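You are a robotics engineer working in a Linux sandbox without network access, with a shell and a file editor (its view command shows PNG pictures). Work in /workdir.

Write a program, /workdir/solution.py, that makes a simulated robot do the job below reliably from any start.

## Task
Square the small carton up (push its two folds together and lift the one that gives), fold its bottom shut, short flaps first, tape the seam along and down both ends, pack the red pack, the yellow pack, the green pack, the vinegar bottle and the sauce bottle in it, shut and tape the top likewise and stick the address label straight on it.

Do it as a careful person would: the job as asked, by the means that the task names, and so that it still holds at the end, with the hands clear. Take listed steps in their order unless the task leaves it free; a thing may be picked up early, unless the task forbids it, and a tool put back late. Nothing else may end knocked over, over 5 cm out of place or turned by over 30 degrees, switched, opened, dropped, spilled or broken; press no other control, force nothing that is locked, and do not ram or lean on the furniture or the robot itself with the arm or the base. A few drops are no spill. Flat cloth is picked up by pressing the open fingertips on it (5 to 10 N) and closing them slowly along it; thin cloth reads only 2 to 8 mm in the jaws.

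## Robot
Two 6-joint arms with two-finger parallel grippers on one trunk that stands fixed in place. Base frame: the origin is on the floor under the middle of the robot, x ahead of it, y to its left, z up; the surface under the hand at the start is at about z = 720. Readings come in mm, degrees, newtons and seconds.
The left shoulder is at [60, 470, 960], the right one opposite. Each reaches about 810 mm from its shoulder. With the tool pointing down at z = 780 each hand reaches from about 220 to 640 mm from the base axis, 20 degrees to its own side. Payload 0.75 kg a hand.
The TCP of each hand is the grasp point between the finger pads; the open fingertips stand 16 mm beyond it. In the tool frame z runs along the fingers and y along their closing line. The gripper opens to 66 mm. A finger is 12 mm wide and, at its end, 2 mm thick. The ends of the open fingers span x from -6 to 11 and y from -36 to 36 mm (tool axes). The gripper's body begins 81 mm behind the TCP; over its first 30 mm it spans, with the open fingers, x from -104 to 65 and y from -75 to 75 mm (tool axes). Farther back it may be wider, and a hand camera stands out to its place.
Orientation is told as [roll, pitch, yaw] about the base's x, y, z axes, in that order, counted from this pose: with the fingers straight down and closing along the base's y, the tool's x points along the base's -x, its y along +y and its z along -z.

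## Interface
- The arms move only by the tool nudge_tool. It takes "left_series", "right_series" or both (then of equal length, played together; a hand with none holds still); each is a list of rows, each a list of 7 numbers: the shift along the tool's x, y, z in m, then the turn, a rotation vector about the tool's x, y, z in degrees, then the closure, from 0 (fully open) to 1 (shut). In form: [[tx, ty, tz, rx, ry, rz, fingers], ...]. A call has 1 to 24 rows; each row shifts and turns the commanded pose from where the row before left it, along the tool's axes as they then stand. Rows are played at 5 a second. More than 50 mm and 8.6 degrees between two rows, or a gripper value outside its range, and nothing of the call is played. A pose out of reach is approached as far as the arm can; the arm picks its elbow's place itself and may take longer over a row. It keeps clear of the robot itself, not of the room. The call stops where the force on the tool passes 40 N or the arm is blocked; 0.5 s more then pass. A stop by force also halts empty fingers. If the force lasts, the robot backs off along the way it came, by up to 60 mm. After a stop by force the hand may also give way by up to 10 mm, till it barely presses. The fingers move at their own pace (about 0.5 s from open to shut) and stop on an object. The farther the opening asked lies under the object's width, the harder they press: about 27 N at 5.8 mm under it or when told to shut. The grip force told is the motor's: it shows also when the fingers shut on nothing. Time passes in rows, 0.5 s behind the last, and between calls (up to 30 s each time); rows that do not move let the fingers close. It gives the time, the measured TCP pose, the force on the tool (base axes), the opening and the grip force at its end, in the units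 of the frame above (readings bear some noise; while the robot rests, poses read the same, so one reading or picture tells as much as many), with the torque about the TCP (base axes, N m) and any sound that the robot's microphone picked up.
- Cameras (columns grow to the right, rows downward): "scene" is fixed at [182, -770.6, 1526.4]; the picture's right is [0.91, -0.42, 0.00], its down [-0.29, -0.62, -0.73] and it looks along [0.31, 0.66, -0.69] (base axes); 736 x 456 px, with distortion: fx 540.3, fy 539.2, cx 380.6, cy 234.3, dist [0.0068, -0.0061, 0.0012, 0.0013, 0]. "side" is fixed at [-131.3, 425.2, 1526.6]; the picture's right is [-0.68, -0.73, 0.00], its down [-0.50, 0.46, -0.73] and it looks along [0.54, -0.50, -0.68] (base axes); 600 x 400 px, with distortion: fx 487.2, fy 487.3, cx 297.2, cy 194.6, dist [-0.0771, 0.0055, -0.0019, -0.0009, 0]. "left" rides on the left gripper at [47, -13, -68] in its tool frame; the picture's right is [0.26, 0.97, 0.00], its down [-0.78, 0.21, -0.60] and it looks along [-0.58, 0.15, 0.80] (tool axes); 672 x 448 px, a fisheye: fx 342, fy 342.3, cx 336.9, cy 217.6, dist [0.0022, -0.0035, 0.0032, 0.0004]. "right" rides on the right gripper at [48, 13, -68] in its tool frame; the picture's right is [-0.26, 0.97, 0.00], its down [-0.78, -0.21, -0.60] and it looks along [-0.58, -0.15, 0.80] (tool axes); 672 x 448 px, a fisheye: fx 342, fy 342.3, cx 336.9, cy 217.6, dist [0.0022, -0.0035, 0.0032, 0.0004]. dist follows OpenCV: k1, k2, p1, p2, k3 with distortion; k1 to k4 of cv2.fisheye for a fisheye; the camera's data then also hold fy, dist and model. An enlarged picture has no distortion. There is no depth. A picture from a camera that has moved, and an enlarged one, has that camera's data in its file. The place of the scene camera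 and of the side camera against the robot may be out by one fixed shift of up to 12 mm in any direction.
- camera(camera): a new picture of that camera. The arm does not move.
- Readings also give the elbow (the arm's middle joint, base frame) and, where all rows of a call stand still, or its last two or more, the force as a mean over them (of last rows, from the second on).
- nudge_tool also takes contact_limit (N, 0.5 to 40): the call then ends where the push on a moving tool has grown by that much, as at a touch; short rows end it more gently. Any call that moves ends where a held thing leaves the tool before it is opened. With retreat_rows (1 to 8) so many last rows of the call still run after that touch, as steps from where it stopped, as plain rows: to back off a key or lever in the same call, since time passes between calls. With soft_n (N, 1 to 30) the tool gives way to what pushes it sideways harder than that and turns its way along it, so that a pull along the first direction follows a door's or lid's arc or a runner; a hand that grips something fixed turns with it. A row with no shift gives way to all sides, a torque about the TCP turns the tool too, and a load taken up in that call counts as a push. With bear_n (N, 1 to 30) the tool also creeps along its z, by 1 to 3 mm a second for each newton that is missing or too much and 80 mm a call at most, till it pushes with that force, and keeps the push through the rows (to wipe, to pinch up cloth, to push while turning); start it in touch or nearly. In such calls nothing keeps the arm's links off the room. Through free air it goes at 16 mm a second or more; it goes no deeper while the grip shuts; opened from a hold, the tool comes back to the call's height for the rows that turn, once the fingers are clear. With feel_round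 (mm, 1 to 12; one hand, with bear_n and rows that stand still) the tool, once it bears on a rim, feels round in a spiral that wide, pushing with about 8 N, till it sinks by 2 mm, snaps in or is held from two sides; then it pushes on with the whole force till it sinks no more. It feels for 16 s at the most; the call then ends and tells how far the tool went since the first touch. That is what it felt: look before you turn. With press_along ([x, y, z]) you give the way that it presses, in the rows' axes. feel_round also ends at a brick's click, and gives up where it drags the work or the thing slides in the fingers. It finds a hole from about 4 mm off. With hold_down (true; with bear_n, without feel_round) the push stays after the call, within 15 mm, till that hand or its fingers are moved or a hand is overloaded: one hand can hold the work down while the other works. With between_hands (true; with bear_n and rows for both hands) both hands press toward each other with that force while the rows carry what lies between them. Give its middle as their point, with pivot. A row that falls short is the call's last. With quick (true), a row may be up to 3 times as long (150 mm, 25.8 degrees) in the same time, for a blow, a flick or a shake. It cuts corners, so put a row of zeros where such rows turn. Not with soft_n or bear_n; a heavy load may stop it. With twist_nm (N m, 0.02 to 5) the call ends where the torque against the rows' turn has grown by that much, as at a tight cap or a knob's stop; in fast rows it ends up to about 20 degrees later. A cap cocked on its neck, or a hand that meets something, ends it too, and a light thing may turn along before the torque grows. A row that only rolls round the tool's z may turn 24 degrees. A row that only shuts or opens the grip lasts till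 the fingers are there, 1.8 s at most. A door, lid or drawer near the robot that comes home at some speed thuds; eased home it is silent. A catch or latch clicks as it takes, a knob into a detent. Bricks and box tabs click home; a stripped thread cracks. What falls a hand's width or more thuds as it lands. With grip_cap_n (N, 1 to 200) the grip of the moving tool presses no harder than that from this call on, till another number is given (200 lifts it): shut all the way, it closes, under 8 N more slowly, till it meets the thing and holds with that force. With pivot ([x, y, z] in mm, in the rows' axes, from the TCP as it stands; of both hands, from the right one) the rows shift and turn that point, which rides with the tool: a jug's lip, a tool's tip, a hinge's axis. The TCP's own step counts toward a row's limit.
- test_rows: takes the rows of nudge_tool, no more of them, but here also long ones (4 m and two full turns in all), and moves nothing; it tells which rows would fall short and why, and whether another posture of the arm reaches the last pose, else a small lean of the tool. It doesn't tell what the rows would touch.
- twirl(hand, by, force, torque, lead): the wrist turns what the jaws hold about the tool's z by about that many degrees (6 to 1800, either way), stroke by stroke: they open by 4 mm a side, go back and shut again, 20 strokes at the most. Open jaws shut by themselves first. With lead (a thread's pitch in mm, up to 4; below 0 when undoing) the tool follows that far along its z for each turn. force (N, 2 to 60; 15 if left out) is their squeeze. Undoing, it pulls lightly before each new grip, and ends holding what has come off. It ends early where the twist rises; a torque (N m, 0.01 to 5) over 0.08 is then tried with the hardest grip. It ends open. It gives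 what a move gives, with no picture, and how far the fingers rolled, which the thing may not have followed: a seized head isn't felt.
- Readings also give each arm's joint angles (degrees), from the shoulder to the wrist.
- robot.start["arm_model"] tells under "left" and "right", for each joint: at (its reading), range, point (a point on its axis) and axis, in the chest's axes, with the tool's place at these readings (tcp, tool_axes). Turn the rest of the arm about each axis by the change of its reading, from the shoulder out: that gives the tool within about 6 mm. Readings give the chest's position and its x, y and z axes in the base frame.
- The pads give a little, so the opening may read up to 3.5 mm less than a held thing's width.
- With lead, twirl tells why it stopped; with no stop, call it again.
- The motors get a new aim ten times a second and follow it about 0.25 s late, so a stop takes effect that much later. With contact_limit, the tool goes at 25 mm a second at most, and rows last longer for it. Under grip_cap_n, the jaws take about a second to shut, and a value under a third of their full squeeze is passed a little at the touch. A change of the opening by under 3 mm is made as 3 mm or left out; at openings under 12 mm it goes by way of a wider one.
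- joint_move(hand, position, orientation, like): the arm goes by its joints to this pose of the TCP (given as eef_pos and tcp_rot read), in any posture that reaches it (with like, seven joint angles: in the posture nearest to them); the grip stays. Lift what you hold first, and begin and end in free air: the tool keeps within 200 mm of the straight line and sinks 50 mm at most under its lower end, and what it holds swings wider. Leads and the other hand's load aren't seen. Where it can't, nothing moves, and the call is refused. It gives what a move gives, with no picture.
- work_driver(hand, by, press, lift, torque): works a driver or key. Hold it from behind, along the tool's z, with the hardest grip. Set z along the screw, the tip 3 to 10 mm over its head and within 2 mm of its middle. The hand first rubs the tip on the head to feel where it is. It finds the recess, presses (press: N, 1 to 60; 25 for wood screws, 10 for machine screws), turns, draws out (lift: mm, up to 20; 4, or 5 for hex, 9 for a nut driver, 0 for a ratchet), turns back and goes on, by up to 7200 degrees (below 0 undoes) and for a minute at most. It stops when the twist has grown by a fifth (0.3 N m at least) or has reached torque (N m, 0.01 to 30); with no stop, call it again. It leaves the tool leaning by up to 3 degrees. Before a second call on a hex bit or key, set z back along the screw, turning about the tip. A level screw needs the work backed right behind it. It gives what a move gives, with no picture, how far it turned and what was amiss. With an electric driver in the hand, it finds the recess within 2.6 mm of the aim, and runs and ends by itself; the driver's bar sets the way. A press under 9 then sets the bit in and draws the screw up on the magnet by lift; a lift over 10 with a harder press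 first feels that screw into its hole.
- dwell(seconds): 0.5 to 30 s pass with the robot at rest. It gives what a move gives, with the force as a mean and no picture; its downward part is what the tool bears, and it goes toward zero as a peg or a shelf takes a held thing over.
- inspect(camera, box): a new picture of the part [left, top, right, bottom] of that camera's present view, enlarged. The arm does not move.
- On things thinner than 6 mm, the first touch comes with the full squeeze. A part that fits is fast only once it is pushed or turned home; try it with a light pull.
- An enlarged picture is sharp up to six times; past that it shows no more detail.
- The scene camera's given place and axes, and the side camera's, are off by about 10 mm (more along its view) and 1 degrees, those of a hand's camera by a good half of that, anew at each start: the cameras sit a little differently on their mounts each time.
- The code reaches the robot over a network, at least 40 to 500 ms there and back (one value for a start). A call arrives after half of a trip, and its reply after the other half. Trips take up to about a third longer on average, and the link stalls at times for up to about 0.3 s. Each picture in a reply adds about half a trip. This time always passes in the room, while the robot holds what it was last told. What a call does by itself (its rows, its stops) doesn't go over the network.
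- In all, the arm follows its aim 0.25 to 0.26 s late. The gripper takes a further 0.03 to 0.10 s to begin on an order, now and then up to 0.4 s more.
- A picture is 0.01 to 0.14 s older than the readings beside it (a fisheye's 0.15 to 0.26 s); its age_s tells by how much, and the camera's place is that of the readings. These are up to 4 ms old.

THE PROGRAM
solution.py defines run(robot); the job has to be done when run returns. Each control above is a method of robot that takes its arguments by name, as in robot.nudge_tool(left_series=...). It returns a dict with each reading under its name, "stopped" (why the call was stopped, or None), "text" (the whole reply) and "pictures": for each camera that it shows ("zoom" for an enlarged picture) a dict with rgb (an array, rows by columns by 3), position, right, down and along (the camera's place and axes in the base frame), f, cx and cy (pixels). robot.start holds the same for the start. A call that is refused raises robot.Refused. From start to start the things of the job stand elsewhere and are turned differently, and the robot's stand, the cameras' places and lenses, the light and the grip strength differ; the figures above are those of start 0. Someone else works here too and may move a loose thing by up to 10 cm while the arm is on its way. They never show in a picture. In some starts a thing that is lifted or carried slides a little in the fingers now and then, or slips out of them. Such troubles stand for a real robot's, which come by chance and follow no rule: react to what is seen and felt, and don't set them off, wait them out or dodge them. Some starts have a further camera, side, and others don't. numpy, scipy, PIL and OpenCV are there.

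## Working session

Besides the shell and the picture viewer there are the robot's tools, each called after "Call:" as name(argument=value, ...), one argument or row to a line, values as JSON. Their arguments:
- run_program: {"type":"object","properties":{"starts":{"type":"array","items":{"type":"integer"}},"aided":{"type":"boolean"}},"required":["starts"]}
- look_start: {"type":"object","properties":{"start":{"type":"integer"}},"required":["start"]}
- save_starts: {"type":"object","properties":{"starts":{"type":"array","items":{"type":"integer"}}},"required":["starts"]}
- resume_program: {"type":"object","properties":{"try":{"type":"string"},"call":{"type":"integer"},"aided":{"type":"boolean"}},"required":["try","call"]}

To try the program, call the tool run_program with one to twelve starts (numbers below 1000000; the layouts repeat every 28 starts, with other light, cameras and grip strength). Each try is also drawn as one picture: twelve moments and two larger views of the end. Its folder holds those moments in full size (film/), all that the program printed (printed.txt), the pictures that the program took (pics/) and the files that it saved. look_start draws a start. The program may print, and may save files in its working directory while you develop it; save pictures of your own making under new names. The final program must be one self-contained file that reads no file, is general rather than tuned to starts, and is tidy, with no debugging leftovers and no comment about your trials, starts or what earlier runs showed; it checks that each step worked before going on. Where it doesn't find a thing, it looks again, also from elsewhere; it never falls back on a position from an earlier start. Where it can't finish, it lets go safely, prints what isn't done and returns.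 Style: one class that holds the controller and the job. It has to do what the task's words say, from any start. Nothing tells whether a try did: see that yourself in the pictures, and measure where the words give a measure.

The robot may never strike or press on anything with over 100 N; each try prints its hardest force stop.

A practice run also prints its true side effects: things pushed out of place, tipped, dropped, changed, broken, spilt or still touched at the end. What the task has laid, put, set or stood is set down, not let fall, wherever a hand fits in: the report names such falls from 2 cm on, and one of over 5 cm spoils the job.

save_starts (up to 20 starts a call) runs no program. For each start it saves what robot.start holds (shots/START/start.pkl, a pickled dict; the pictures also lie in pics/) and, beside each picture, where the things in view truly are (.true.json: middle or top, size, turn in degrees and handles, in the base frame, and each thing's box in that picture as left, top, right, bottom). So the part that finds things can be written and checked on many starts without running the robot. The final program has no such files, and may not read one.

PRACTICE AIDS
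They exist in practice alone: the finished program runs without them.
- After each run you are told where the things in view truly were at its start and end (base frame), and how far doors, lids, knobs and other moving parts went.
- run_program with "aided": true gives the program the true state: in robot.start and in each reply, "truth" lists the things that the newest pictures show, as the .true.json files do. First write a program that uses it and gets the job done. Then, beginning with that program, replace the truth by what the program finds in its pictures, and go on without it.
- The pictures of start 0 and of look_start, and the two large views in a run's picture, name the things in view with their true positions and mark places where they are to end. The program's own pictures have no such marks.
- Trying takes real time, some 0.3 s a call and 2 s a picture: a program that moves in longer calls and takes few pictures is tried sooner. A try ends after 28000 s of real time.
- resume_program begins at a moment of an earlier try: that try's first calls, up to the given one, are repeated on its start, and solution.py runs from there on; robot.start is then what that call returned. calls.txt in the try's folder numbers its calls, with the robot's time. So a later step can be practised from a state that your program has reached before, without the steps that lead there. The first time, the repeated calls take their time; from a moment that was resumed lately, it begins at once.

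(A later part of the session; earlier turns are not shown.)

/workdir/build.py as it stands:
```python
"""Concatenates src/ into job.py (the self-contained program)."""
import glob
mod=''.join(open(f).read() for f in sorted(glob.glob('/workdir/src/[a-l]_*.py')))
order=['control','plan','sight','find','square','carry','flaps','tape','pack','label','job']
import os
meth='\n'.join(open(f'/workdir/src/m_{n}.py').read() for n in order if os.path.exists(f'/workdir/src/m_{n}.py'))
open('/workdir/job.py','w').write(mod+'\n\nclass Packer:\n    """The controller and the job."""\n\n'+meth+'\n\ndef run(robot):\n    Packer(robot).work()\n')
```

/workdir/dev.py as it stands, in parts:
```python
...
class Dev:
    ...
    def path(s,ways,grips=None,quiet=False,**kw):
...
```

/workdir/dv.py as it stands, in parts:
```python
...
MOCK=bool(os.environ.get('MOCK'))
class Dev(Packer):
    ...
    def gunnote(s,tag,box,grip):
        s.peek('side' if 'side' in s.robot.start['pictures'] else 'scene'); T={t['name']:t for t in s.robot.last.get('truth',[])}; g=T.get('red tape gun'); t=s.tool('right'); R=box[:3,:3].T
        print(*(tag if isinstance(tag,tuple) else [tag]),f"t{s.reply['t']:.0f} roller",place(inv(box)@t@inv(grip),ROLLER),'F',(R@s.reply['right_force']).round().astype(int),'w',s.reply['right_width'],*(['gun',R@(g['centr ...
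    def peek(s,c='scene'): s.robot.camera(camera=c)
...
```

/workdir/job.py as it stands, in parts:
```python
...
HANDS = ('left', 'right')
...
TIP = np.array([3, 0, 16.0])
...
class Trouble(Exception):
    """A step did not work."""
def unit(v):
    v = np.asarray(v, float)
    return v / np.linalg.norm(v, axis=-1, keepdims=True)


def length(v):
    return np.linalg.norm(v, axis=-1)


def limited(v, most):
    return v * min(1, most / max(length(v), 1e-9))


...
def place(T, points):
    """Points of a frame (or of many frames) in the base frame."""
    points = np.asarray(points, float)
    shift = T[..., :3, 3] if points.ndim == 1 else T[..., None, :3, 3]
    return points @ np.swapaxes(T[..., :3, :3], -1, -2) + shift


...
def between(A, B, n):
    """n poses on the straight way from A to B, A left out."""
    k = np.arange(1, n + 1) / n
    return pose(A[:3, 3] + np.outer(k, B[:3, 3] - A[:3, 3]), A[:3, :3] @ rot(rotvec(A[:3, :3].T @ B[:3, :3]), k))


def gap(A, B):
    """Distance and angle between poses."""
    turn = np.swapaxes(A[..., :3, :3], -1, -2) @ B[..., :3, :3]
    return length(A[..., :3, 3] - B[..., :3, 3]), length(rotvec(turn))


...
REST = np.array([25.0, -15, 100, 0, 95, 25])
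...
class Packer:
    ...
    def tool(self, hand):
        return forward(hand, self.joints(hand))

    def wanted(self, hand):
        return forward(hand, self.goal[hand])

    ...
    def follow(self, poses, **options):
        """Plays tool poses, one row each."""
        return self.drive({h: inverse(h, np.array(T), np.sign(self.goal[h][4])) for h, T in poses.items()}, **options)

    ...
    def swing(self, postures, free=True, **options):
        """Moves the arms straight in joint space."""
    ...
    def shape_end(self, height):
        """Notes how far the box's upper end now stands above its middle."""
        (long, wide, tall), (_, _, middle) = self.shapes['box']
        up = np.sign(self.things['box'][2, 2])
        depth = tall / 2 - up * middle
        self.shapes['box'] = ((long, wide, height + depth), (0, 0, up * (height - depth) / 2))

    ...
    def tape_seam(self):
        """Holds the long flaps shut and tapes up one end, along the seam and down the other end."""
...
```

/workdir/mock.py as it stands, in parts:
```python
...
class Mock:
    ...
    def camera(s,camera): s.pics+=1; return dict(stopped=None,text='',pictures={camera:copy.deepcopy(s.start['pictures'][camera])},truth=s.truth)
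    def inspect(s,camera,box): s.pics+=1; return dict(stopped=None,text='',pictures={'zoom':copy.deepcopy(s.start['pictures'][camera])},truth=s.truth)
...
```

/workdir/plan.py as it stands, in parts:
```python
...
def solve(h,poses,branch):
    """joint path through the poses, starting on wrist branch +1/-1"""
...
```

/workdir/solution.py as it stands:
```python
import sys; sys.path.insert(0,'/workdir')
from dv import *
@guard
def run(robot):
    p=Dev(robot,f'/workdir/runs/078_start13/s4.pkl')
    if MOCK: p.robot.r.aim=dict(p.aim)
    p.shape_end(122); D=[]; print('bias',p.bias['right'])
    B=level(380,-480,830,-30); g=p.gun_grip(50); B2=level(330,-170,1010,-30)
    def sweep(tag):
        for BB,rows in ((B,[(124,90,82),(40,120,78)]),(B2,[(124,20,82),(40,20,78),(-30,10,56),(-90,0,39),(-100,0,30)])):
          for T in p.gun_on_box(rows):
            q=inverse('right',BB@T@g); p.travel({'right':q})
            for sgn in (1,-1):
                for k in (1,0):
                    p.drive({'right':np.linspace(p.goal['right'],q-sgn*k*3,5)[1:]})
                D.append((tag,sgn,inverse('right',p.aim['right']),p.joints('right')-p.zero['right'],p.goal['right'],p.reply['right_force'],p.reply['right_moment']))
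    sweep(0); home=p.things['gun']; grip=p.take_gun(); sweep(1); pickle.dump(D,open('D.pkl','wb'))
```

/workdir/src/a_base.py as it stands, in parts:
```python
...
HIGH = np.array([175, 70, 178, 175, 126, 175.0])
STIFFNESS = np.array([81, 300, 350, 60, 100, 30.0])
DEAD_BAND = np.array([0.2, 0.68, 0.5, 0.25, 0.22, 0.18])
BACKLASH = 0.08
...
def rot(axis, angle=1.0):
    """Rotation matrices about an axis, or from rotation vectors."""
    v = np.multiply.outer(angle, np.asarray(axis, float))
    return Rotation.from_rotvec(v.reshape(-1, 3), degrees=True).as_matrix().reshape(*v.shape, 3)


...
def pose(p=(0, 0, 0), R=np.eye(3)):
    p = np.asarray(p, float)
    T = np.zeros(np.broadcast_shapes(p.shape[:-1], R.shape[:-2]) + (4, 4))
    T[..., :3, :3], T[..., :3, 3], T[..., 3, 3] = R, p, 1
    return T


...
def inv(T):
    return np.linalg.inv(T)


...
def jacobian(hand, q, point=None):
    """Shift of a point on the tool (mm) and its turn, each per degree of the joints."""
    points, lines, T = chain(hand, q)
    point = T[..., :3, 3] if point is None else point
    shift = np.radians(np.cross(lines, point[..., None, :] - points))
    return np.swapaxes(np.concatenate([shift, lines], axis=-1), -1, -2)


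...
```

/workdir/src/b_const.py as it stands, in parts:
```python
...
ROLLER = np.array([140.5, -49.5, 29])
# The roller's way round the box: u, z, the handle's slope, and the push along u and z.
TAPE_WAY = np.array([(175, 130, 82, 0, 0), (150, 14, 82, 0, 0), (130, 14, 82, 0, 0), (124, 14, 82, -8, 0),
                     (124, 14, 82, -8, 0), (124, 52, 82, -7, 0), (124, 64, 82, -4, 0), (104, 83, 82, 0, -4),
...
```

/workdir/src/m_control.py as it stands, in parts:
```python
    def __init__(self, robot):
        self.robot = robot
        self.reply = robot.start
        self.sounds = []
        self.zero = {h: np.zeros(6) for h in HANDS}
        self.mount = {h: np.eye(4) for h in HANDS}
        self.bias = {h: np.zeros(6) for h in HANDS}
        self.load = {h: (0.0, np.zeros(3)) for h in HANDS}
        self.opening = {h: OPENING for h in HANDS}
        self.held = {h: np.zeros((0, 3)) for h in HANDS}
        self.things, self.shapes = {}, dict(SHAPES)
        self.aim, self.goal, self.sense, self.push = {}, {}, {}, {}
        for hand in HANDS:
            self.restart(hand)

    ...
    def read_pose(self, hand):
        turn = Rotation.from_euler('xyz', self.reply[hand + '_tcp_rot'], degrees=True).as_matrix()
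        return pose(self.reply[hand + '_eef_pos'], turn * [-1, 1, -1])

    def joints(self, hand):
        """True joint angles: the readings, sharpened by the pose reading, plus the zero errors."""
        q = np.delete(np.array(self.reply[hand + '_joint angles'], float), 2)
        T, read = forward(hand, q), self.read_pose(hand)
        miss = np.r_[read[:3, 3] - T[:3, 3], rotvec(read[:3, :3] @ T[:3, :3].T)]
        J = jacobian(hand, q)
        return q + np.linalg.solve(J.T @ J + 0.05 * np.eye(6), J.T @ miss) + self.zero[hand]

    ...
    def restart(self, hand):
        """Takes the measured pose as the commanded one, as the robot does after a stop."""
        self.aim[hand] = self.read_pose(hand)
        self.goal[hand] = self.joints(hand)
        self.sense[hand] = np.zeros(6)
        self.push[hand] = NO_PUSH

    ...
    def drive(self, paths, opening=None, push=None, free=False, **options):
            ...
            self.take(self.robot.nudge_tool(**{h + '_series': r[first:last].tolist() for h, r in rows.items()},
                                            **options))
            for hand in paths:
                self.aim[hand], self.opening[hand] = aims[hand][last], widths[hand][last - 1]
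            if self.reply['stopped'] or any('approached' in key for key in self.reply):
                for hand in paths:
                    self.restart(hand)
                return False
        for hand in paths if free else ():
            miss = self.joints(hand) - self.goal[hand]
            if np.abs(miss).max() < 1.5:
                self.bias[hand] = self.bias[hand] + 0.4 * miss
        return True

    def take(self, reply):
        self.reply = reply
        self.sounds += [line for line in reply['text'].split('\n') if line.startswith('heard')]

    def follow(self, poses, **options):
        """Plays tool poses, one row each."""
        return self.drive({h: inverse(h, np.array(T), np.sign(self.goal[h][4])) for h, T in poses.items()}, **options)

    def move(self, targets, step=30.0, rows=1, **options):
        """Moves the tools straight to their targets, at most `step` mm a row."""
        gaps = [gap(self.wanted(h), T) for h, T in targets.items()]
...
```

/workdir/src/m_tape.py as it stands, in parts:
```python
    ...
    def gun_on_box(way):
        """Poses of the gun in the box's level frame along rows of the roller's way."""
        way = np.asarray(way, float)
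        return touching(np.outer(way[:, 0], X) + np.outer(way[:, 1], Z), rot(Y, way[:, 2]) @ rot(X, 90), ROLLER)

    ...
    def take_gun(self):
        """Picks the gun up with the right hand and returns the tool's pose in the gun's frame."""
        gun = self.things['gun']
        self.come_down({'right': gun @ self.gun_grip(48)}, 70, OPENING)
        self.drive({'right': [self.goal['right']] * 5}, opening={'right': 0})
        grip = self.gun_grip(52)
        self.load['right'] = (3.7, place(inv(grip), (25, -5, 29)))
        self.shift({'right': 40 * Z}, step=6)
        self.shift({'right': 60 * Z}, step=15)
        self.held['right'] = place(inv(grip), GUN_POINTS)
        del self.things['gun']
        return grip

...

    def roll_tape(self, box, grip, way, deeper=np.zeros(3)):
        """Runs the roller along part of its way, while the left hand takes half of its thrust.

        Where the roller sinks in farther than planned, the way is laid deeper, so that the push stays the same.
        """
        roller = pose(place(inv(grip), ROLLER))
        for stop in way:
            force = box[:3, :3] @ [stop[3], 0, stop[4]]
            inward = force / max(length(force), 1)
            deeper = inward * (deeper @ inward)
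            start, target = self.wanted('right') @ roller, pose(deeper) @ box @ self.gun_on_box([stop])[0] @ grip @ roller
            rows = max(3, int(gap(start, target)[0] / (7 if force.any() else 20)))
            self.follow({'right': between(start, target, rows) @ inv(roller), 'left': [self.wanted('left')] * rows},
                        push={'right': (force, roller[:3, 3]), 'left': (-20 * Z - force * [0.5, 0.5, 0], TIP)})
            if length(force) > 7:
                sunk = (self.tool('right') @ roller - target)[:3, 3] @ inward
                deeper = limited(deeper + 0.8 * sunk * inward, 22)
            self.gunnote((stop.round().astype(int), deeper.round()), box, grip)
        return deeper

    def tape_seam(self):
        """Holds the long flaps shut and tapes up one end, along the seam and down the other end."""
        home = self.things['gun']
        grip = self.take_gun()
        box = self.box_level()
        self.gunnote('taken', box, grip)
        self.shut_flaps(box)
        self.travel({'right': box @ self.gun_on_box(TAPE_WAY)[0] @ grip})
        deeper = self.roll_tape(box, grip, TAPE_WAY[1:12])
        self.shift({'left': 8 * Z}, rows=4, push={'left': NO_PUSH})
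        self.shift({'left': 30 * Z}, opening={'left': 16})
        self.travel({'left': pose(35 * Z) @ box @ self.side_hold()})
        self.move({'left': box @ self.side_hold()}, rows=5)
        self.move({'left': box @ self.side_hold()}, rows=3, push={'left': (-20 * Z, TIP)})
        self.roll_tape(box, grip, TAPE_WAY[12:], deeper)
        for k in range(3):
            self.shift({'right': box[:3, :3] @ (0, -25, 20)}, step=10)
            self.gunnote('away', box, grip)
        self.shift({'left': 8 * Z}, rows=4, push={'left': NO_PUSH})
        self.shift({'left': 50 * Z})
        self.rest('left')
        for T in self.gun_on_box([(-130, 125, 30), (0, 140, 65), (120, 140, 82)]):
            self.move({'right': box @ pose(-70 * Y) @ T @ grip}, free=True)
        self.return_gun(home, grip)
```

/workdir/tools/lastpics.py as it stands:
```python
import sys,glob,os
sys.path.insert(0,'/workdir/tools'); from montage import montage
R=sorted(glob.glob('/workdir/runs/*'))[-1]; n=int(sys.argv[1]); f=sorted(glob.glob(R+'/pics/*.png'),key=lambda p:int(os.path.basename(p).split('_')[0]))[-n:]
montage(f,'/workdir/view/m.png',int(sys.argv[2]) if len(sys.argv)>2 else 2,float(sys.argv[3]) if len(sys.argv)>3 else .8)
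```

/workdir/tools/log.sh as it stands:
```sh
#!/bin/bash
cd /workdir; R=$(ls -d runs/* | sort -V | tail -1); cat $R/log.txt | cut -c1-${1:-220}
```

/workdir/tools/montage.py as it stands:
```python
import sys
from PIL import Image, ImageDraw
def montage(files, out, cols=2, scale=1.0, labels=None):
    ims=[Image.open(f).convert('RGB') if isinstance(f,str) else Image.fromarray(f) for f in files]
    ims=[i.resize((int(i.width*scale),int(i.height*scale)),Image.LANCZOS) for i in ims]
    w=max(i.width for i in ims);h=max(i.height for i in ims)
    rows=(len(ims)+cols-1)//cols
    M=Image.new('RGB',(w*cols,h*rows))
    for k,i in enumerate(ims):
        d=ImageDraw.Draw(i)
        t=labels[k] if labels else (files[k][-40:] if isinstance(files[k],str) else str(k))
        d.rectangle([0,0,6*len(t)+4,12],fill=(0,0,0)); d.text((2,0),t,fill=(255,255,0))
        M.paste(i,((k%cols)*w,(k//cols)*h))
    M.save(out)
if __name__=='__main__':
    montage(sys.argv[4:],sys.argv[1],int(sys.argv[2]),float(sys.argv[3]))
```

```bash
cd /workdir; python3 - <<'E'
s=open('src/m_control.py').read()
s=s.replace("""        for hand in paths if free else ():
            miss = self.joints(hand) - self.goal[hand]
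            if np.abs(miss).max() < 1.5:
                self.bias[hand] = self.bias[hand] + 0.4 * miss
        return True
""","""        for hand in paths if free else ():
            self.learn(hand)
        return True

    def learn(self, hand):
        \"\"\"Explains what a free arm misses its goal by: first as an error in the record of the commanded pose
        (rows are relative, so a wrong beginning stays), the rest as a steady error of each joint.\"\"\"
        q = self.goal[hand]
        miss = self.joints(hand) - q
        if np.abs(miss).max() < 2.5 and abs(q[4]) > 12:
            effect = inv(jacobian(hand, q, np.zeros(3)))
            self.surety[hand] = 0.9 * self.surety[hand] + effect.T @ effect
            step = np.linalg.solve(self.surety[hand], effect.T @ (miss + self.bias[hand]))
            self.aim[hand] = pose(step[:3], rot(step[3:])) @ self.aim[hand]
            self.bias[hand] = self.bias[hand] + 0.4 * (miss - effect @ step)
""")
s=s.replace("self.aim, self.goal, self.sense, self.push = {}, {}, {}, {}","self.aim, self.surety, self.goal, self.sense, self.push = {}, {}, {}, {}, {}")
s=s.replace("""        self.aim[hand] = self.read_pose(hand)
""","""        self.aim[hand] = self.read_pose(hand)
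        self.surety[hand] = np.diag([1e-4] * 3 + [0.02] * 3)
""")
open('src/m_control.py','w').write(s)
s=open('src/a_base.py').read()
s=s.replace("[81, 300, 350, 60, 100, 30.0]","[81, 300, 320, 68, 100, 7.5]").replace("[0.2, 0.68, 0.5, 0.25, 0.22, 0.18]","[0.16, 0.64, 0.48, 0.22, 0.2, 0.22]")
open('src/a_base.py','w').write(s)
s=open('src/m_tape.py').read()
s=s.replace("(25, -5, 29)","(30, -5, 29)")
open('src/m_tape.py','w').write(s)
E
python3 build.py; cp runs/080_start13/solution.py solution.py; sed -i 's/^    p.shape_end(122)/    p.shape_end(122); [p.swing({h:REST+np.array(d) for h in HANDS}) for d in ((8,5,-8,10,-8,10),(-8,-5,5,-10,5,-10),(0,0,0,0,0,0))]; print(p.bias)/' solution.py; python3 mock.py 13 | tail -2
```

```text
SAVED s5 call 286 t 125
start 13 calls 86 pics 29 t 129
```

Call:
resume_program(
  try="078_start13",
  call=174,
  aided=true,
)

```text
start 13: the program ran to its end; ended at 406 s after 105 calls; force stops 0; side effects: sampler is still touched; picture: runs/082_start13/film.png
truly, at the start (base frame, mm): small carton middle [396.0, 50.0, 722.0], turned -91.0 degrees; red pack middle [400.0, 326.0, 782.0], turned 91.0 degrees; small carton inside top [334.0, 52.0, 798.0], turned -91.0 degrees; yellow pack middle [325.0, 320.0, 782.0], turned 94.0 degrees; green pack middle [250.0, 314.0, 782.0], turned 97.0 degrees; vinegar bottle middle [363.0, 418.0, 772.0], turned 94.0 degrees; sauce bottle middle [273.0, 411.0, 772.0], turned 94.0 degrees; address label middle [442.0, -327.0, 795.0], turned -86.0 degrees; small carton front bottom flap middle [289.0, 53.0, 722.0], turned to 0.0 degrees (shut 90.0, open 0.0); small carton left bottom flap middle [294.0, 88.0, 728.0], turned to 0.0 degrees (shut 90.0, open 0.0);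 small carton back bottom flap middle [286.0, -97.0, 731.0], turned to 0.0 degrees (shut 90.0, open 0.0); small carton left wall middle [396.0, 85.0, 728.0], turned to 2.0 degrees (shut 90.0, open 0.0); small carton back wall middle [392.0, -100.0, 731.0], turned to 178.0 degrees (shut 90.0, open 0.0); small carton right bottom flap middle [289.0, -132.0, 724.0], turned to -0.0 degrees (shut 90.0, open 0.0); sampler tray middle [322.0, 360.0, 727.0], turned 94.0 degrees; small carton right wall middle [391.0, -135.0, 724.0], turned to 2.0 degrees (shut 90.0, open 0.0)
truly, at the end (base frame, mm): small carton middle [259.0, -104.0, 864.0], turned -41.0 degrees; red pack middle [400.0, 326.0, 782.0], turned 91.0 degrees; small carton inside top [308.0, -46.0, 926.0], turned -41.0 degrees; yellow pack middle [325.0, 320.0, 782.0], turned 94.0 degrees; green pack middle [250.0, 314.0, 782.0], turned 97.0 degrees; vinegar bottle middle [363.0, 418.0, 772.0], turned 94.0 degrees; sauce bottle middle [273.0, 411.0, 772.0], turned 94.0 degrees; address label middle [442.0, -327.0, 795.0], turned -86.0 degrees; small carton left bottom flap middle [253.0, 1.0, 928.0], turned to 89.7 degrees (shut 90.0, open 0.0); small carton left wall middle [225.0, 26.0, 864.0], turned to 88.8 degrees (shut 90.0, open 0.0); small carton back bottom flap middle [336.0, -18.0, 932.0], turned to 89.8 degrees (shut 90.0, open 0.0); small carton front bottom flap middle [283.0, -75.0, 932.0], turned to 89.5 degrees (shut 90.0, open 0.0); small carton back wall middle [361.0, 11.0, 864.0], turned to 91.2 degrees (shut 90.0, open 0.0); small carton left top flap middle [225.0, 26.0, 762.0], turned to -0.0 degrees (shut 90.0, open 0.0); small carton right bottom flap middle [366.0, -94.0, 928.0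], turned to 89.7 degrees (shut 90.0, open 0.0); small carton back top flap middle [360.0, 10.0, 758.0], turned to 0.9 degrees (shut 90.0, open 0.0)
truly, parts that move: small carton front bottom flap turns from 90 (shut) to 0 (open) degrees: 0 at the start, 0 to 90.3 on the way, 89.5 at the end; small carton left bottom flap turns from 90 (shut) to 0 (open) degrees: 0 at the start, 0 to 90 on the way, 89.7 at the end; small carton back bottom flap turns from 90 (shut) to 0 (open) degrees: 0 at the start, 0 to 90.3 on the way, 89.8 at the end; small carton left wall turns from 90 (shut) to 0 (open) degrees: 2 at the start, 2 to 89.1 on the way, 88.8 at the end; small carton back wall turns from 90 (shut) to 0 (open) degrees: 178 at the start, 90.9 to 178 on the way, 91.2 at the end; small carton right bottom flap turns from 90 (shut) to 0 (open) degrees: -0 at the start, -0 to 90 on the way, 89.7 at the end; small carton right wall turns from 90 (shut) to 0 (open) degrees: 2 at the start, 2 to 89.1 on the way, 88.8 at the end; small carton front top flap turns from 90 (shut) to 0 (open) degrees: 0.3 at the start, -0.3 to 0.3 on the way, -0.3 at the end
```

```bash
cd /workdir; tools/log.sh 200; python3 tools/lastpics.py 3 3 0.7
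```

```text
{'left': array([ 0.1, -0. , -0.3, -0.1,  0. ,  0.1]), 'right': array([-0.1, -0.1,  0.1,  0.3, -0.2, -0.2])}
taken t288 roller [464.2 -92.2 -28.2] F [ 2  0 -8] w 21.8 gun [-2.6 -1.1  1.3] 1 | bf:88 rw:88 c[312, -170, 864] -43 90
[150  14  82   0   0] [0. 0. 0.] t317 roller [150.1  -1.4  12.4] F [ 2  3 -3] w 21.8 gun [3.7 2.  6.5] 87 | bf:90 rw:88 c[310, -172, 864] -43 90
[130  14  82   0   0] [0. 0. 0.] t319 roller [129.1  -0.2  10.2] F [ 1  6 -4] w 21.8 gun [4.  2.4 5.8] 87 | bf:90 rw:88 c[310, -172, 864] -43 90
[124  14  82  -8   0] [-6.  6.  0.] t320 roller [113.8   1.7  10. ] F [ 8  5 -3] w 22.1 gun [5.  3.  6.1] 88 | bf:90 rw:88 c[310, -172, 864] -43 90 heard: rip
[124  14  82  -8   0] [-11.  11.   0.] t321 roller [106.4   1.1  10.7] F [ 8  5 -2] w 22.8 gun [6.5 3.1 7.3] 88 | bf:90 rw:88 c[310, -172, 864] -43 90
[124  52  82  -7   0] [-14.  13.   0.] t323 roller [104.8  -0.3  47.7] F [ 7  2 -6] w 22.8 gun [6.7 2.8 7.2] 89 | bf:90 rw:88 c[310, -172, 864] -43 90 heard: rip
[124  64  82  -4   0] [-14.  13.   0.] t324 roller [104.9   0.2  61.3] F [ 4  1 -6] w 23.1 gun [6.7 3.1 7. ] 89 | bf:90 rw:88 c[310, -172, 864] -43 90
[104  83  82   0  -4] [ 0.  0. -0.] t326 roller [106.8  -1.9  77.4] F [-1 -1 -6] w 21.8 gun [4.5 2.6 4.4] 89 | bf:90 rw:88 c[311, -171, 864] -43 90
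[104  83  82   0 -10] [ 0.  0. -4.] t327 roller [107.2  -4.9  77.7] F [ 1 -3 -3] w 21.8 gun [4.4 2.6 4.1] 89 | bf:90 rw:88 c[311, -171, 864] -43 90
[104  83  82   0 -10] [  0.   0. -10.] t328 roller [113.3  -6.9  71.5] F [2 1 1] w 21.8 gun [4.6 3.5 3.9] 88 | bf:90 rw:88 c[311, -171, 864] -43 90 heard: rip
[ 72  83  81   0 -10] [  0.   0. -22.] t330 roller [106.1 -13.4  56.9] F [ 7  5 -2] w 22.4 gun [6.2 3.9 5.5] 87 | bf:90 rw:88 c[311, -171, 864] -43 90 heard: rip
[ 40  83  78   0 -10] [  0.   0. -22.] t332 roller [103.  -14.   51.5] F [12  4 -2] w 23.1 gun [6.5 3.7 5.8] 87 | bf:90 rw:88 c[311, -171, 864] -43 90
[ 40  83  78   0 -10] [  0.   0. -22.] t342 roller [37.8 -8.6 46.3] F [ 0  2 -2] w 21.8 gun [4.6 4.1 1.1] 88 | bf:90 rw:89 c[258, -106, 864] -41 90
[  5  83  67   0 -10] [  0.   0. -22.] t343 roller [ 27.9 -10.1  48.7] F [ 6 -4 -6] w 21.8 gun [6.6 4.3 3.2] 88 | bf:90 rw:89 c[258, -106, 864] -41 90
[-30  83  56   0 -10] [  0.   0. -22.] t345 roller [17.9 -7.4 51.7] F [14 -5 -7] w 22.8 gun [7.6 5.7 4.8] 90 | bf:90 rw:89 c[258, -105, 864] -41 90
[-62  83  47   0 -10] [  0.   0. -18.] t346 roller [-61.    2.5  66.1] F [ 4 -3  8] w 24.1 gun [7.  6.8 6.7] 86 | bf:90 rw:89 c[258, -105, 864] -41 90 heard: rip
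[-90  83  39   0 -10] [  0.   0. -19.] t348 roller [-87.4   5.3  63.9] F [ 4 -3  5] w 24.1 gun [7.2 6.9 6.8] 87 | bf:90 rw:89 c[258, -105, 864] -41 90 heard: rip
[-120   83   33    0   -7] [  0.   0. -19.] t350 roller [-119.5    2.6   62. ] F [ 5 -4  2] w 24.1 gun [6.6 6.7 7.4] 86 | bf:90 rw:89 c[258, -105, 864] -41 90 heard: rip
[-124   52   31    1    0] [ 0. -0.  0.] t351 roller [-118.4    2.6   61.5] F [ 5 -4 -1] w 23.8 gun [5.4 7.3 7. ] 85 | bf:90 rw:89 c[258, -105, 864] -41 90
[-124   50   30    8    0] [ 16. -15.   0.] t352 roller [-91.7   3.6  67. ] F [ 5 -5 -1] w 22.8 gun [6.4 7.5 5.6] 85 | bf:90 rw:89 c[258, -105, 864] -41 90
[-124   50   30    8    0] [ 16. -15.   0.] t354 roller [-64.8   2.6  67.5] F [-6  6 -1] w 22.8 gun [6.1 7.5 5.2] 85 | bf:90 rw:89 c[258, -105, 864] -41 90 heard: rip
[-124   10   30    8    0] [ 16. -15.   0.] t356 roller [-57.4   8.5  58.8] F [-1  3 12] w 24.1 gun [5.5 7.5 8. ] 81 | bf:90 rw:89 c[258, -105, 864] -41 90 heard: rip
[-135   10   30    0    0] [0. 0. 0.] t357 roller [-114.4   11.5   48.6] F [ 7 -3  9] w 26.7 gun [ 6.3  7.8 10.2] 73 | bf:90 rw:89 c[258, -105, 864] -41 90 heard: rip
[-160   10   30    0    0] [0. 0. 0.] t358 roller [-136.6   10.7   48.3] F [ 8 -2  9] w 26.7 gun [ 6.4  7.6 10.3] 73 | bf:90 rw:89 c[258, -105, 864] -41 90 heard: rip
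away t360 roller [-146.5  -20.8   51.7] F [-8  8  5] w 26.4 gun [6.5 6.6 8.8] 74 | bf:90 rw:89 c[258, -105, 864] -41 90
away t361 roller [-152.6  -48.    57.5] F [-7  6  1] w 25.1 gun [6.6 6.3 7.8] 79 | bf:90 rw:89 c[258, -105, 864] -41 90
away t363 roller [-157.5  -73.2   71.8] F [-8  5 -2] w 22.4 gun [7.1 4.7 2.6] 88 | bf:90 rw:89 c[258, -105, 864] -41 90
box at [308.2 -47.4 864. ] -41 off by [-86.4  12.1   0. ] 2 | bbf:90 fbf:90 lbf:90 lw:89 rbf:90 rw:89 c[259, -104, 864] -41 90
SAVED s5 call 276 t 402
```

```bash
cd /workdir; python3 - <<'E'
from PIL import Image
import sys,glob,os; sys.path.insert(0,'tools'); from montage import montage
import numpy as np
f=sorted(glob.glob('runs/080_start13/pics/*.png'),key=lambda p:int(os.path.basename(p).split('_')[0]))[-3:]
a=Image.open(f[0]).crop((230,130,430,330)).resize((500,500),Image.LANCZOS); b=Image.open(f[1]).crop((150,130,350,330)).resize((500,500),Image.LANCZOS); c=Image.open(f[2]).crop((200,0,520,320)).resize((500,500),Image.LANCZOS)
montage([np.array(x) for x in (a,b,c)],'view/m.png',3,0.8)
E
```

```text
(no output)
```

View /workdir/view/m.png

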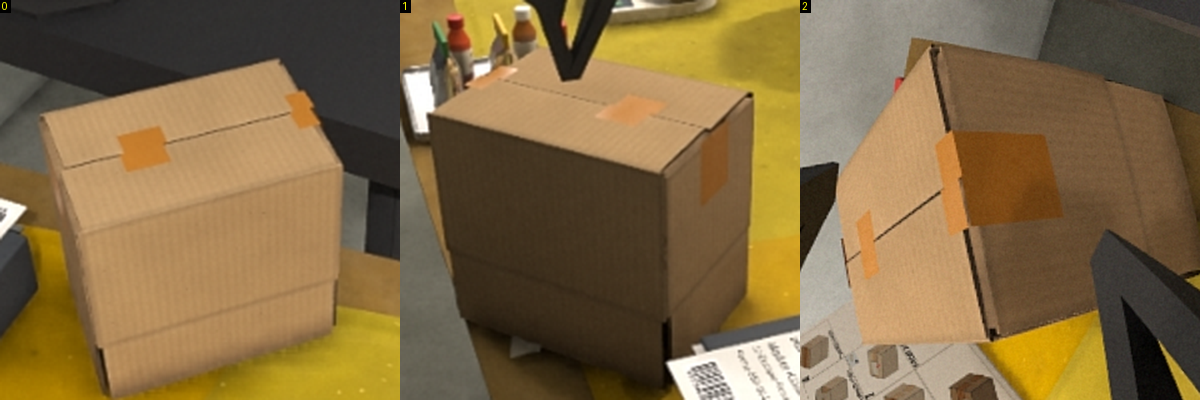

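```bash
cd /workdir; python3 - <<'E'
s=open('src/b_const.py').read()
a=s.index("TAPE_WAY =")
s=s[:a]+'''TAPE_WAY = np.array([(175, 130, 82, 0, 0), (150, 14, 82, 0, 0), (134, 14, 82, 0, 0), (124, 14, 82, -6, 0),
                     (124, 14, 82, -6, 0), (124, 56, 82, -6, 0), (121, 74, 82, -4, -1), (99, 83, 82, 0, -4),
                     (97, 83, 82, 0, -8), (94, 83, 82, 0, -8), (68, 83, 81, 0, -8), (40, 83, 78, 0, -8),
                     (38, 83, 78, 0, -8), (5, 83, 67, 0, -8), (-30, 83, 56, 0, -7), (-62, 83, 47, 0, -7),
                     (-94, 83, 38, 0, -7), (-131, 83, 32, 0, -7), (-126, 54, 31, 2, 0), (-124, 51, 30, 7, 0),
                     (-124, 48, 30, 7, 0), (-124, 8, 30, 7, 0), (-138, 8, 30, 0, 0), (-160, 8, 30, 0, 0)])
# How far the roller gives across the handle (mm/N) as the gun shifts between the pads.
GUN_GIVE = 1.6
'''
open('src/b_const.py','w').write(s)
s=open('src/m_tape.py').read()
a=s.index("    def roll_tape"); b=s.index("    def tape_seam")
s=s[:a]+'''    def roll_tape(self, box, grip, way, offset=np.zeros(3)):
        """Runs the roller along part of its way, while the left hand takes half of its thrust.

        Where the roller sinks in farther than planned, the way is shifted, so that the push stays the same.
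        """
        roller = pose(place(inv(grip), ROLLER))
        for stop in way:
            force, gun = box[:3, :3] @ [stop[3], 0, stop[4]], box @ self.gun_on_box([stop])[0]
            target = pose(offset + GUN_GIVE * (force @ gun[:3, 1]) * gun[:3, 1]) @ gun @ grip @ roller
            start = self.wanted('right') @ roller
            rows = max(3, int(gap(start, target)[0] / (7 if force.any() else 20)))
            self.follow({'right': between(start, target, rows) @ inv(roller), 'left': [self.wanted('left')] * rows},
                        push={'right': (force, roller[:3, 3]), 'left': (-20 * Z - force * [0.5, 0.5, 0], TIP)})
            if length(force) > 5 and abs(stop[0]) < 130:
                sunk = (self.tool('right') @ roller - target)[:3, 3] @ unit(force)
                offset = limited(offset + 0.7 * sunk * unit(force), 16)
            self.gunnote((stop.round().astype(int), (box[:3,:3].T@offset).round()), box, grip)
        return offset

'''+s[b:]
s=s.replace("deeper = self.roll_tape","offset = self.roll_tape").replace("TAPE_WAY[12:], deeper)","TAPE_WAY[12:], offset)")
open('src/m_tape.py','w').write(s)
E
python3 build.py; python3 mock.py 13 | cut -c1-150 | tail -2; sed -i 's/; print(p.bias)//' solution.py
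```

```text
SAVED s5 call 286 t 125
start 13 calls 86 pics 29 t 129
```

Call:
resume_program(
  try="078_start13",
  call=174,
  aided=true,
)

```text
start 13: the program ran to its end; ended at 406 s after 106 calls; force stops 0; side effects: none; picture: runs/083_start13/film.png
truly, at the start (base frame, mm): small carton middle [396.0, 50.0, 722.0], turned -91.0 degrees; red pack middle [400.0, 326.0, 782.0], turned 91.0 degrees; small carton inside top [334.0, 52.0, 798.0], turned -91.0 degrees; yellow pack middle [325.0, 320.0, 782.0], turned 94.0 degrees; green pack middle [250.0, 314.0, 782.0], turned 97.0 degrees; vinegar bottle middle [363.0, 418.0, 772.0], turned 94.0 degrees; sauce bottle middle [273.0, 411.0, 772.0], turned 94.0 degrees; address label middle [442.0, -327.0, 795.0], turned -86.0 degrees; small carton front bottom flap middle [289.0, 53.0, 722.0], turned to 0.0 degrees (shut 90.0, open 0.0); small carton left bottom flap middle [294.0, 88.0, 728.0], turned to 0.0 degrees (shut 90.0, open 0.0); small carton back bottom flap middle [286.0, -97.0, 731.0], turned to 0.0 degrees (shut 90.0, open 0.0); small carton left wall middle [396.0, 85.0, 728.0], turned to 2.0 degrees (shut 90.0, open 0.0); small carton back wall middle [392.0, -100.0, 731.0], turned to 178.0 degrees (shut 90.0, open 0.0); small carton right bottom flap middle [289.0, -132.0, 724.0], turned to -0.0 degrees (shut 90.0, open 0.0); sampler tray middle [322.0, 360.0, 727.0], turned 94.0 degrees; small carton right wall middle [391.0, -135.0, 724.0], turned to 2.0 degrees (shut 90.0, open 0.0)
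truly, at the end (base frame, mm): small carton middle [313.0, -170.0, 864.0], turned -42.0 degrees; red pack middle [400.0, 326.0, 782.0], turned 91.0 degrees; small carton inside top [365.0, -113.0, 926.0], turned -42.0 degrees; yellow pack middle [325.0, 320.0, 782.0], turned 94.0 degrees; green pack middle [250.0, 314.0, 782.0], turned 97.0 degrees; vinegar bottle middle [363.0, 418.0, 772.0], turned 94.0 degrees; sauce bottle middle [273.0, 411.0, 772.0], turned 94.0 degrees; address label middle [442.0, -327.0, 795.0], turned -86.0 degrees; small carton left bottom flap middle [311.0, -65.0, 928.0], turned to 90.0 degrees (shut 90.0, open 0.0); small carton left wall middle [283.0, -39.0, 864.0], turned to 88.4 degrees (shut 90.0, open 0.0); small carton back bottom flap middle [394.0, -87.0, 932.0], turned to 90.3 degrees (shut 90.0, open 0.0); small carton front bottom flap middle [339.0, -141.0, 932.0], turned to 90.3 degrees (shut 90.0, open 0.0); small carton back wall middle [419.0, -58.0, 864.0], turned to 91.6 degrees (shut 90.0, open 0.0); small carton left top flap middle [283.0, -39.0, 762.0], turned to 0.0 degrees (shut 90.0, open 0.0); small carton right bottom flap middle [422.0, -163.0, 928.0], turned to 90.0 degrees (shut 90.0, open 0.0); small carton back top flap middle [419.0, -59.0, 758.0], turned to 1.5 degrees (shut 90.0, open 0.0)
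truly, parts that move: small carton front bottom flap turns from 90 (shut) to 0 (open) degrees: 0 at the start, 0 to 90.3 on the way, 90.3 at the end; small carton left bottom flap turns from 90 (shut) to 0 (open) degrees: 0 at the start, 0 to 90 on the way, 90 at the end; small carton back bottom flap turns from 90 (shut) to 0 (open) degrees: 0 at the start, 0 to 90.3 on the way, 90.3 at the end; small carton left wall turns from 90 (shut) to 0 (open) degrees: 2 at the start, 2 to 88.4 on the way, 88.4 at the end; small carton back wall turns from 90 (shut) to 0 (open) degrees: 178 at the start, 91.6 to 178 on the way, 91.6 at the end; small carton right bottom flap turns from 90 (shut) to 0 (open) degrees: -0 at the start, -0 to 90 on the way, 90 at the end; small carton right wall turns from 90 (shut) to 0 (open) degrees: 2 at the start, 2 to 88.4 on the way, 88.4 at the end; small carton front top flap turns from 90 (shut) to 0 (open) degrees: 0.3 at the start, 0.3 to 0.9 on the way, 0.9 at the end
```

```bash
cd /workdir; tools/log.sh 200 | sed 's/| .*rw:[0-9]*//'; python3 tools/lastpics.py 3 3 0.7
```

```text
taken t288 roller [464.3 -94.2 -28.7] F [ 1  0 -8] w 21.8 gun [-3.7  0.2  1.5] 1  c[312, -170, 864] -43 90
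[150  14  82   0   0] [0. 0. 0.] t317 roller [150.1  -0.   11.6] F [ 2  4 -3] w 21.8 gun [4.3 5.8 5.4] 93  c[310, -172, 864] -42 90
[134  14  82   0   0] [0. 0. 0.] t318 roller [133.5  -0.2  11.5] F [ 1  6 -4] w 21.8 gun [4.3 5.8 5.4] 93  c[310, -172, 864] -42 90
[124  14  82  -6   0] [-1. -0.  0.] t319 roller [113.8   1.4  10.5] F [ 7  5 -3] w 22.1 gun [4.9 6.7 6.2] 94  c[310, -172, 864] -42 90
[124  14  82  -6   0] [-1. -0.  0.] t321 roller [113.1   1.7  10.2] F [ 8  5 -2] w 22.1 gun [5.3 6.1 6.4] 94  c[310, -172, 864] -42 90
[124  56  82  -6   0] [-2. -0.  0.] t323 roller [111.9   1.1  51.1] F [ 6  1 -7] w 22.1 gun [5.2 5.8 6.4] 93  c[310, -172, 864] -42 90 heard: rip
[121  74  82  -4  -1] [-2. -0.  0.] t324 roller [106.2   2.4  72.5] F [ 3 -1 -5] w 22.1 gun [4.8 6.5 6.1] 94  c[310, -172, 864] -42 90 heard: rip
[99 83 82  0 -4] [-2. -0.  0.] t325 roller [99.3 -0.1 78.7] F [ 1  2 -5] w 21.8 gun [4.1 5.3 5.1] 92  c[310, -172, 864] -42 90
[97 83 82  0 -8] [-2. -0. -3.] t327 roller [95.1 -1.9 79. ] F [1 5 2] w 21.8 gun [4.7 5.3 4.9] 92  c[310, -172, 864] -42 90 heard: rip
[94 83 82  0 -8] [-2. -0. -4.] t328 roller [95.  -2.2 78.4] F [2 4 5] w 21.8 gun [4.6 5.8 5.2] 92  c[311, -172, 864] -42 90
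[68 83 81  0 -8] [-2. -0. -4.] t329 roller [69.  -0.1 79. ] F [2 4 5] w 21.8 gun [4.3 6.  5.1] 93  c[311, -172, 864] -42 90 heard: rip
[40 83 78  0 -8] [-2. -0. -4.] t331 roller [36.2 -1.8 78.9] F [1 0 4] w 21.8 gun [4.  5.8 4.2] 93  c[311, -172, 864] -42 90 heard: rip
[38 83 78  0 -8] [-2. -0. -4.] t340 roller [36.2 -1.8 78.9] F [ 0 -2  1] w 21.8 gun [4.5 5.9 4.2] 93  c[311, -172, 864] -42 90
[ 5 83 67  0 -8] [-2. -0. -3.] t342 roller [ 1.3  0.3 78.1] F [ 2 -4  3] w 21.8 gun [3.9 6.6 4.4] 92  c[311, -172, 864] -42 90 heard: rip
[-30  83  56   0  -7] [-2. -0. -3.] t344 roller [-33.    1.7  76.9] F [ 2 -4  2] w 21.8 gun [3.1 7.1 4.4] 92  c[311, -172, 864] -42 90 heard: rip
[-62  83  47   0  -7] [-2. -0. -2.] t346 roller [-67.8   2.1  76.4] F [ 4 -4  3] w 21.8 gun [2.6 7.7 4.6] 92  c[311, -172, 864] -42 90
[-94  83  38   0  -7] [-2. -0. -3.] t347 roller [-99.5   4.8  73.2] F [ 5 -3  1] w 21.8 gun [2.6 7.7 5.4] 92  c[311, -172, 864] -42 90
[-131   83   32    0   -7] [-2. -0. -3.] t349 roller [-149.6   -1.3   53. ] F [ 6 -5 -6] w 21.8 gun [3.2 8.8 2.6] 93  c[311, -172, 864] -42 90 heard: snap
[-126   54   31    2    0] [-2. -0. -3.] t351 roller [-127.7    0.2   46.8] F [-11   7  -4] w 21.8 gun [2.9 8.3 2.7] 91  c[311, -172, 864] -42 90
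[-124   51   30    7    0] [-1. -0. -3.] t352 roller [-122.2   -0.3   49.7] F [-7  2 -7] w 22.1 gun [3.  8.6 1.2] 91  c[311, -172, 864] -42 90
[-124   48   30    7    0] [ 1.  0. -3.] t354 roller [-119.8   -2.    48.6] F [-14   7  -4] w 22.4 gun [ 3.6  8.6 -0.8] 90  c[311, -172, 864] -42 90
[-124    8   30    7    0] [ 2.  0. -3.] t355 roller [-119.    -0.7   15.6] F [-7  1 -2] w 22.4 gun [ 3.8  8.8 -0.1] 90  c[311, -172, 864] -42 90
[-138    8   30    0    0] [ 2.  0. -3.] t357 roller [-136.5    1.9    7.4] F [ 6 -5 -4] w 22.4 gun [ 4.   9.9 -0.6] 91  c[311, -171, 864] -42 90
[-160    8   30    0    0] [ 2.  0. -3.] t358 roller [-159.2    0.1    5.9] F [ 8 -6 -5] w 22.4 gun [ 3.7 10.2 -1. ] 91  c[311, -171, 864] -42 90
away t360 roller [-157.2  -26.2   19.3] F [-8  7 -5] w 22.4 gun [ 3.9  9.8 -1.9] 91  c[311, -171, 864] -42 90
away t361 roller [-157.4  -51.2   40.9] F [-8  5 -5] w 22.4 gun [ 3.8  8.9 -1.7] 91  c[311, -171, 864] -42 90
away t363 roller [-159.2  -74.6   61.1] F [-7  5 -5] w 22.4 gun [ 3.1  9.  -1.1] 91  c[311, -171, 864] -42 90
box at [ 363.2 -114.3  864. ] -42 off by [-0.6  0.7  0. ] 1  c[313, -170, 864] -42 90
SAVED s5 call 277 t 401
```

```bash
cd /workdir; cat > tools/tapepics.py <<'E'
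from PIL import Image
import sys,glob,os; sys.path.insert(0,'/workdir/tools'); from montage import montage
import numpy as np
R=sorted(glob.glob('/workdir/runs/*'))[-1]
f=sorted(glob.glob(R+'/pics/*.png'),key=lambda p:int(os.path.basename(p).split('_')[0]))[-3:]
a=Image.open(f[0]).crop((230,130,430,330)).resize((500,500),Image.LANCZOS); b=Image.open(f[1]).crop((150,130,350,330)).resize((500,500),Image.LANCZOS); c=Image.open(f[2]).crop((200,0,520,320)).resize((500,500),Image.LANCZOS)
montage([np.array(x) for x in (a,b,c)],'/workdir/view/m.png',3,0.7)
E
python3 tools/tapepics.py
```

```text
(no output)
```

View /workdir/view/m.png

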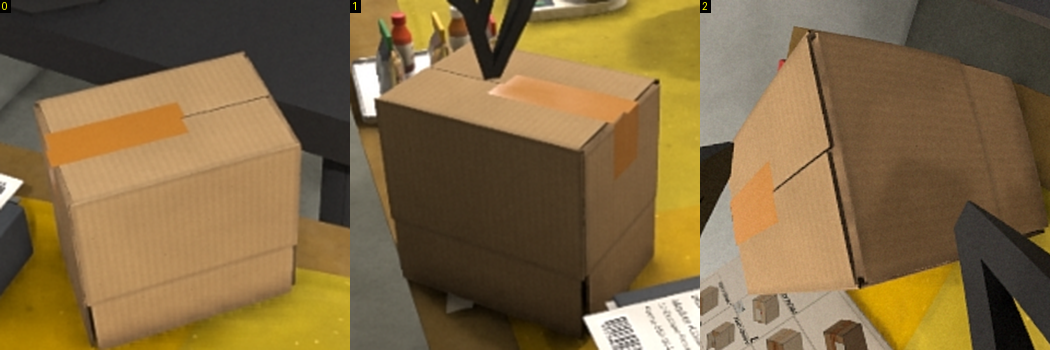

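```bash
cd /workdir; cat >> dv.py <<'E'
def fixedpix(pic,P):
    d=np.array(P,float)-pic['position']; z=d@pic['along']; return np.array([pic['cx']+pic['f']*(d@pic['right'])/z,pic['cy']+pic['f']*(d@pic['down'])/z]),z
def zoomat(p,cam,P,r):
    pic=p.robot.start.get('pictures',{}).get(cam) or p.__dict__.setdefault('cams',{}).get(cam)
    if pic is None: pic=p.cams[cam]=p.robot.camera(camera=cam)['pictures'][cam]
    (x,y),z=fixedpix(pic,P); k=r*pic['f']/z; H,W=pic['rgb'].shape[:2]
    p.robot.inspect(camera=cam,box=[int(max(0,x-k*1.3)),int(max(0,y-k)),int(min(W,x+k*1.3)),int(min(H,y+k))])
E
cat > solution.py <<'E'
import sys; sys.path.insert(0,'/workdir')
from dv import *
class D(Dev):
    def gunnote(s,tag,box,grip):
        Dev.gunnote(s,tag,box,grip)
        if isinstance(tag,tuple) and (tag[0][0] in(-62,) or tag[0][1]==48):
            P=place(s.tool('right')@inv(grip),ROLLER)+40*Z; zoomat(s,'side',P,110); zoomat(s,'scene',P,110); s.peek('left')
        if isinstance(tag,tuple) and tag[0][1]==48: raise Trouble('end')
@guard
def run(robot):
    p=D(robot,f'/workdir/runs/078_start13/s4.pkl')
    if MOCK: p.robot.r.aim=dict(p.aim)
    p.shape_end(122); [p.swing({h:REST+np.array(d) for h in HANDS}) for d in ((8,5,-8,10,-8,10),(-8,-5,5,-10,5,-10),(0,0,0,0,0,0))]
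    p.tape_seam()
E
python3 mock.py 13 | tail -2
```

```text
job.Trouble: end
start 13 calls 60 pics 27 t 80
```

Call:
resume_program(
  try="078_start13",
  call=174,
  aided=true,
)

```text
start 13: the program ran to its end; ended at 355 s after 79 calls; force stops 0; side effects: sampler back bottom is still touched; post gun is still touched; picture: runs/084_start13/film.png
truly, at the start (base frame, mm): small carton middle [396.0, 50.0, 722.0], turned -91.0 degrees; red pack middle [400.0, 326.0, 782.0], turned 91.0 degrees; small carton inside top [334.0, 52.0, 798.0], turned -91.0 degrees; yellow pack middle [325.0, 320.0, 782.0], turned 94.0 degrees; green pack middle [250.0, 314.0, 782.0], turned 97.0 degrees; vinegar bottle middle [363.0, 418.0, 772.0], turned 94.0 degrees; sauce bottle middle [273.0, 411.0, 772.0], turned 94.0 degrees; address label middle [442.0, -327.0, 795.0], turned -86.0 degrees; small carton front bottom flap middle [289.0, 53.0, 722.0], turned to 0.0 degrees (shut 90.0, open 0.0); small carton left bottom flap middle [294.0, 88.0, 728.0], turned to 0.0 degrees (shut 90.0, open 0.0); small carton back bottom flap middle [286.0, -97.0, 731.0], turned to 0.0 degrees (shut 90.0, open 0.0); small carton left wall middle [396.0, 85.0, 728.0], turned to 2.0 degrees (shut 90.0, open 0.0); small carton back wall middle [392.0, -100.0, 731.0], turned to 178.0 degrees (shut 90.0, open 0.0); small carton right bottom flap middle [289.0, -132.0, 724.0], turned to -0.0 degrees (shut 90.0, open 0.0); sampler tray middle [322.0, 360.0, 727.0], turned 94.0 degrees; small carton right wall middle [391.0, -135.0, 724.0], turned to 2.0 degrees (shut 90.0, open 0.0)
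truly, at the end (base frame, mm): small carton middle [312.0, -170.0, 864.0], turned -43.0 degrees; red pack middle [400.0, 326.0, 782.0], turned 91.0 degrees; small carton inside top [363.0, -114.0, 926.0], turned -43.0 degrees; yellow pack middle [325.0, 320.0, 782.0], turned 94.0 degrees; green pack middle [250.0, 314.0, 782.0], turned 97.0 degrees; vinegar bottle middle [363.0, 418.0, 772.0], turned 94.0 degrees; sauce bottle middle [273.0, 411.0, 772.0], turned 94.0 degrees; address label middle [442.0, -327.0, 795.0], turned -86.0 degrees; small carton back bottom flap middle [393.0, -88.0, 932.0], turned to 90.3 degrees (shut 90.0, open 0.0); red tape gun middle [209.0, 38.0, 1026.0], turned -44.0 degrees; small carton left bottom flap middle [310.0, -66.0, 928.0], turned to 90.0 degrees (shut 90.0, open 0.0); small carton back wall middle [419.0, -60.0, 864.0], turned to 91.7 degrees (shut 90.0, open 0.0); small carton front bottom flap middle [337.0, -142.0, 932.0], turned to 90.3 degrees (shut 90.0, open 0.0); small carton right bottom flap middle [420.0, -164.0, 928.0], turned to 90.0 degrees (shut 90.0, open 0.0); small carton left wall middle [283.0, -39.0, 864.0], turned to 88.3 degrees (shut 90.0, open 0.0); small carton right wall middle [448.0, -191.0, 864.0], turned to 88.3 degrees (shut 90.0, open 0.0)
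truly, parts that move: small carton front bottom flap turns from 90 (shut) to 0 (open) degrees: 0 at the start, 0 to 90.3 on the way, 90.3 at the end; small carton left bottom flap turns from 90 (shut) to 0 (open) degrees: 0 at the start, 0 to 90 on the way, 90 at the end; small carton back bottom flap turns from 90 (shut) to 0 (open) degrees: 0 at the start, 0 to 90.3 on the way, 90.3 at the end; small carton left wall turns from 90 (shut) to 0 (open) degrees: 2 at the start, 2 to 88.3 on the way, 88.3 at the end; small carton back wall turns from 90 (shut) to 0 (open) degrees: 178 at the start, 91.7 to 178 on the way, 91.7 at the end; small carton right bottom flap turns from 90 (shut) to 0 (open) degrees: -0 at the start, -0 to 90 on the way, 90 at the end; small carton right wall turns from 90 (shut) to 0 (open) degrees: 2 at the start, 2 to 88.3 on the way, 88.3 at the end; small carton front top flap turns from 90 (shut) to 0 (open) degrees: 0.3 at the start, 0.3 to 0.3 on the way, 0.3 at the end
```

```bash
cd /workdir; tools/log.sh 200 | sed 's/| .*rw:[0-9]*//' | grep '^\[' | tail -10; python3 tools/montage.py view/m.png 3 0.65 $(ls runs/084*/pics/*.png | grep -E 'zoom|left' | sort -V)
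```

```text
[40 83 78  0 -8] [-6.  0. -2.] t330 roller [34.7 -3.3 80.1] F [ 1 -1  2] w 21.8 gun [4.6 3.7 3.1] 90  c[311, -170, 864] -43 90 heard: rip
[38 83 78  0 -8] [-6.  0. -3.] t340 roller [34.2 -3.3 79.8] F [ 1 -3  1] w 21.8 gun [4.5 3.7 3.3] 90  c[311, -170, 864] -43 90
[ 5 83 67  0 -8] [-6.  0. -2.] t342 roller [-2.1 -1.1 79. ] F [ 1 -3  1] w 21.8 gun [4.3 3.9 3.4] 90  c[311, -170, 864] -43 90 heard: rip
[-30  83  56   0  -7] [-6.  0. -2.] t344 roller [-40.7  -2.6  78.2] F [ 3 -4  1] w 21.8 gun [4.1 3.8 3.7] 90  c[311, -170, 864] -43 90 heard: rip
[-62  83  47   0  -7] [-6.  0. -0.] t345 roller [-73.8   0.1  77.8] F [ 4 -4  0] w 21.8 gun [4.3 5.  2.8] 90  c[311, -170, 864] -43 90 heard: rip
[-94  83  38   0  -7] [-6.  0. -0.] t348 roller [-104.1   -1.5   75.7] F [ 5 -4  2] w 21.8 gun [3.9 5.6 3.8] 90  c[311, -170, 864] -43 90 heard: rip
[-131   83   32    0   -7] [-6.  0. -0.] t349 roller [-152.3   -2.2   58. ] F [ 7 -6 -5] w 21.8 gun [3.9 5.5 2.8] 91  c[311, -170, 864] -43 90
[-126   54   31    2    0] [-6.  0. -0.] t351 roller [-128.5   -0.4   50.8] F [-11   7  -4] w 21.8 gun [3.7 5.7 1.9] 89  c[311, -170, 864] -43 90
[-124   51   30    7    0] [-3.  0. -0.] t352 roller [-123.8    0.5   55.8] F [-12   5  -4] w 22.1 gun [ 4.3  5.4 -0.1] 89  c[312, -170, 864] -43 90 heard: rip
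[-124   48   30    7    0] [-1.  0. -0.] t354 roller [-121.    -0.9   52.7] F [-11   4  -4] w 22.4 gun [ 4.4  6.  -0.5] 88  c[312, -170, 864] -43 90
```

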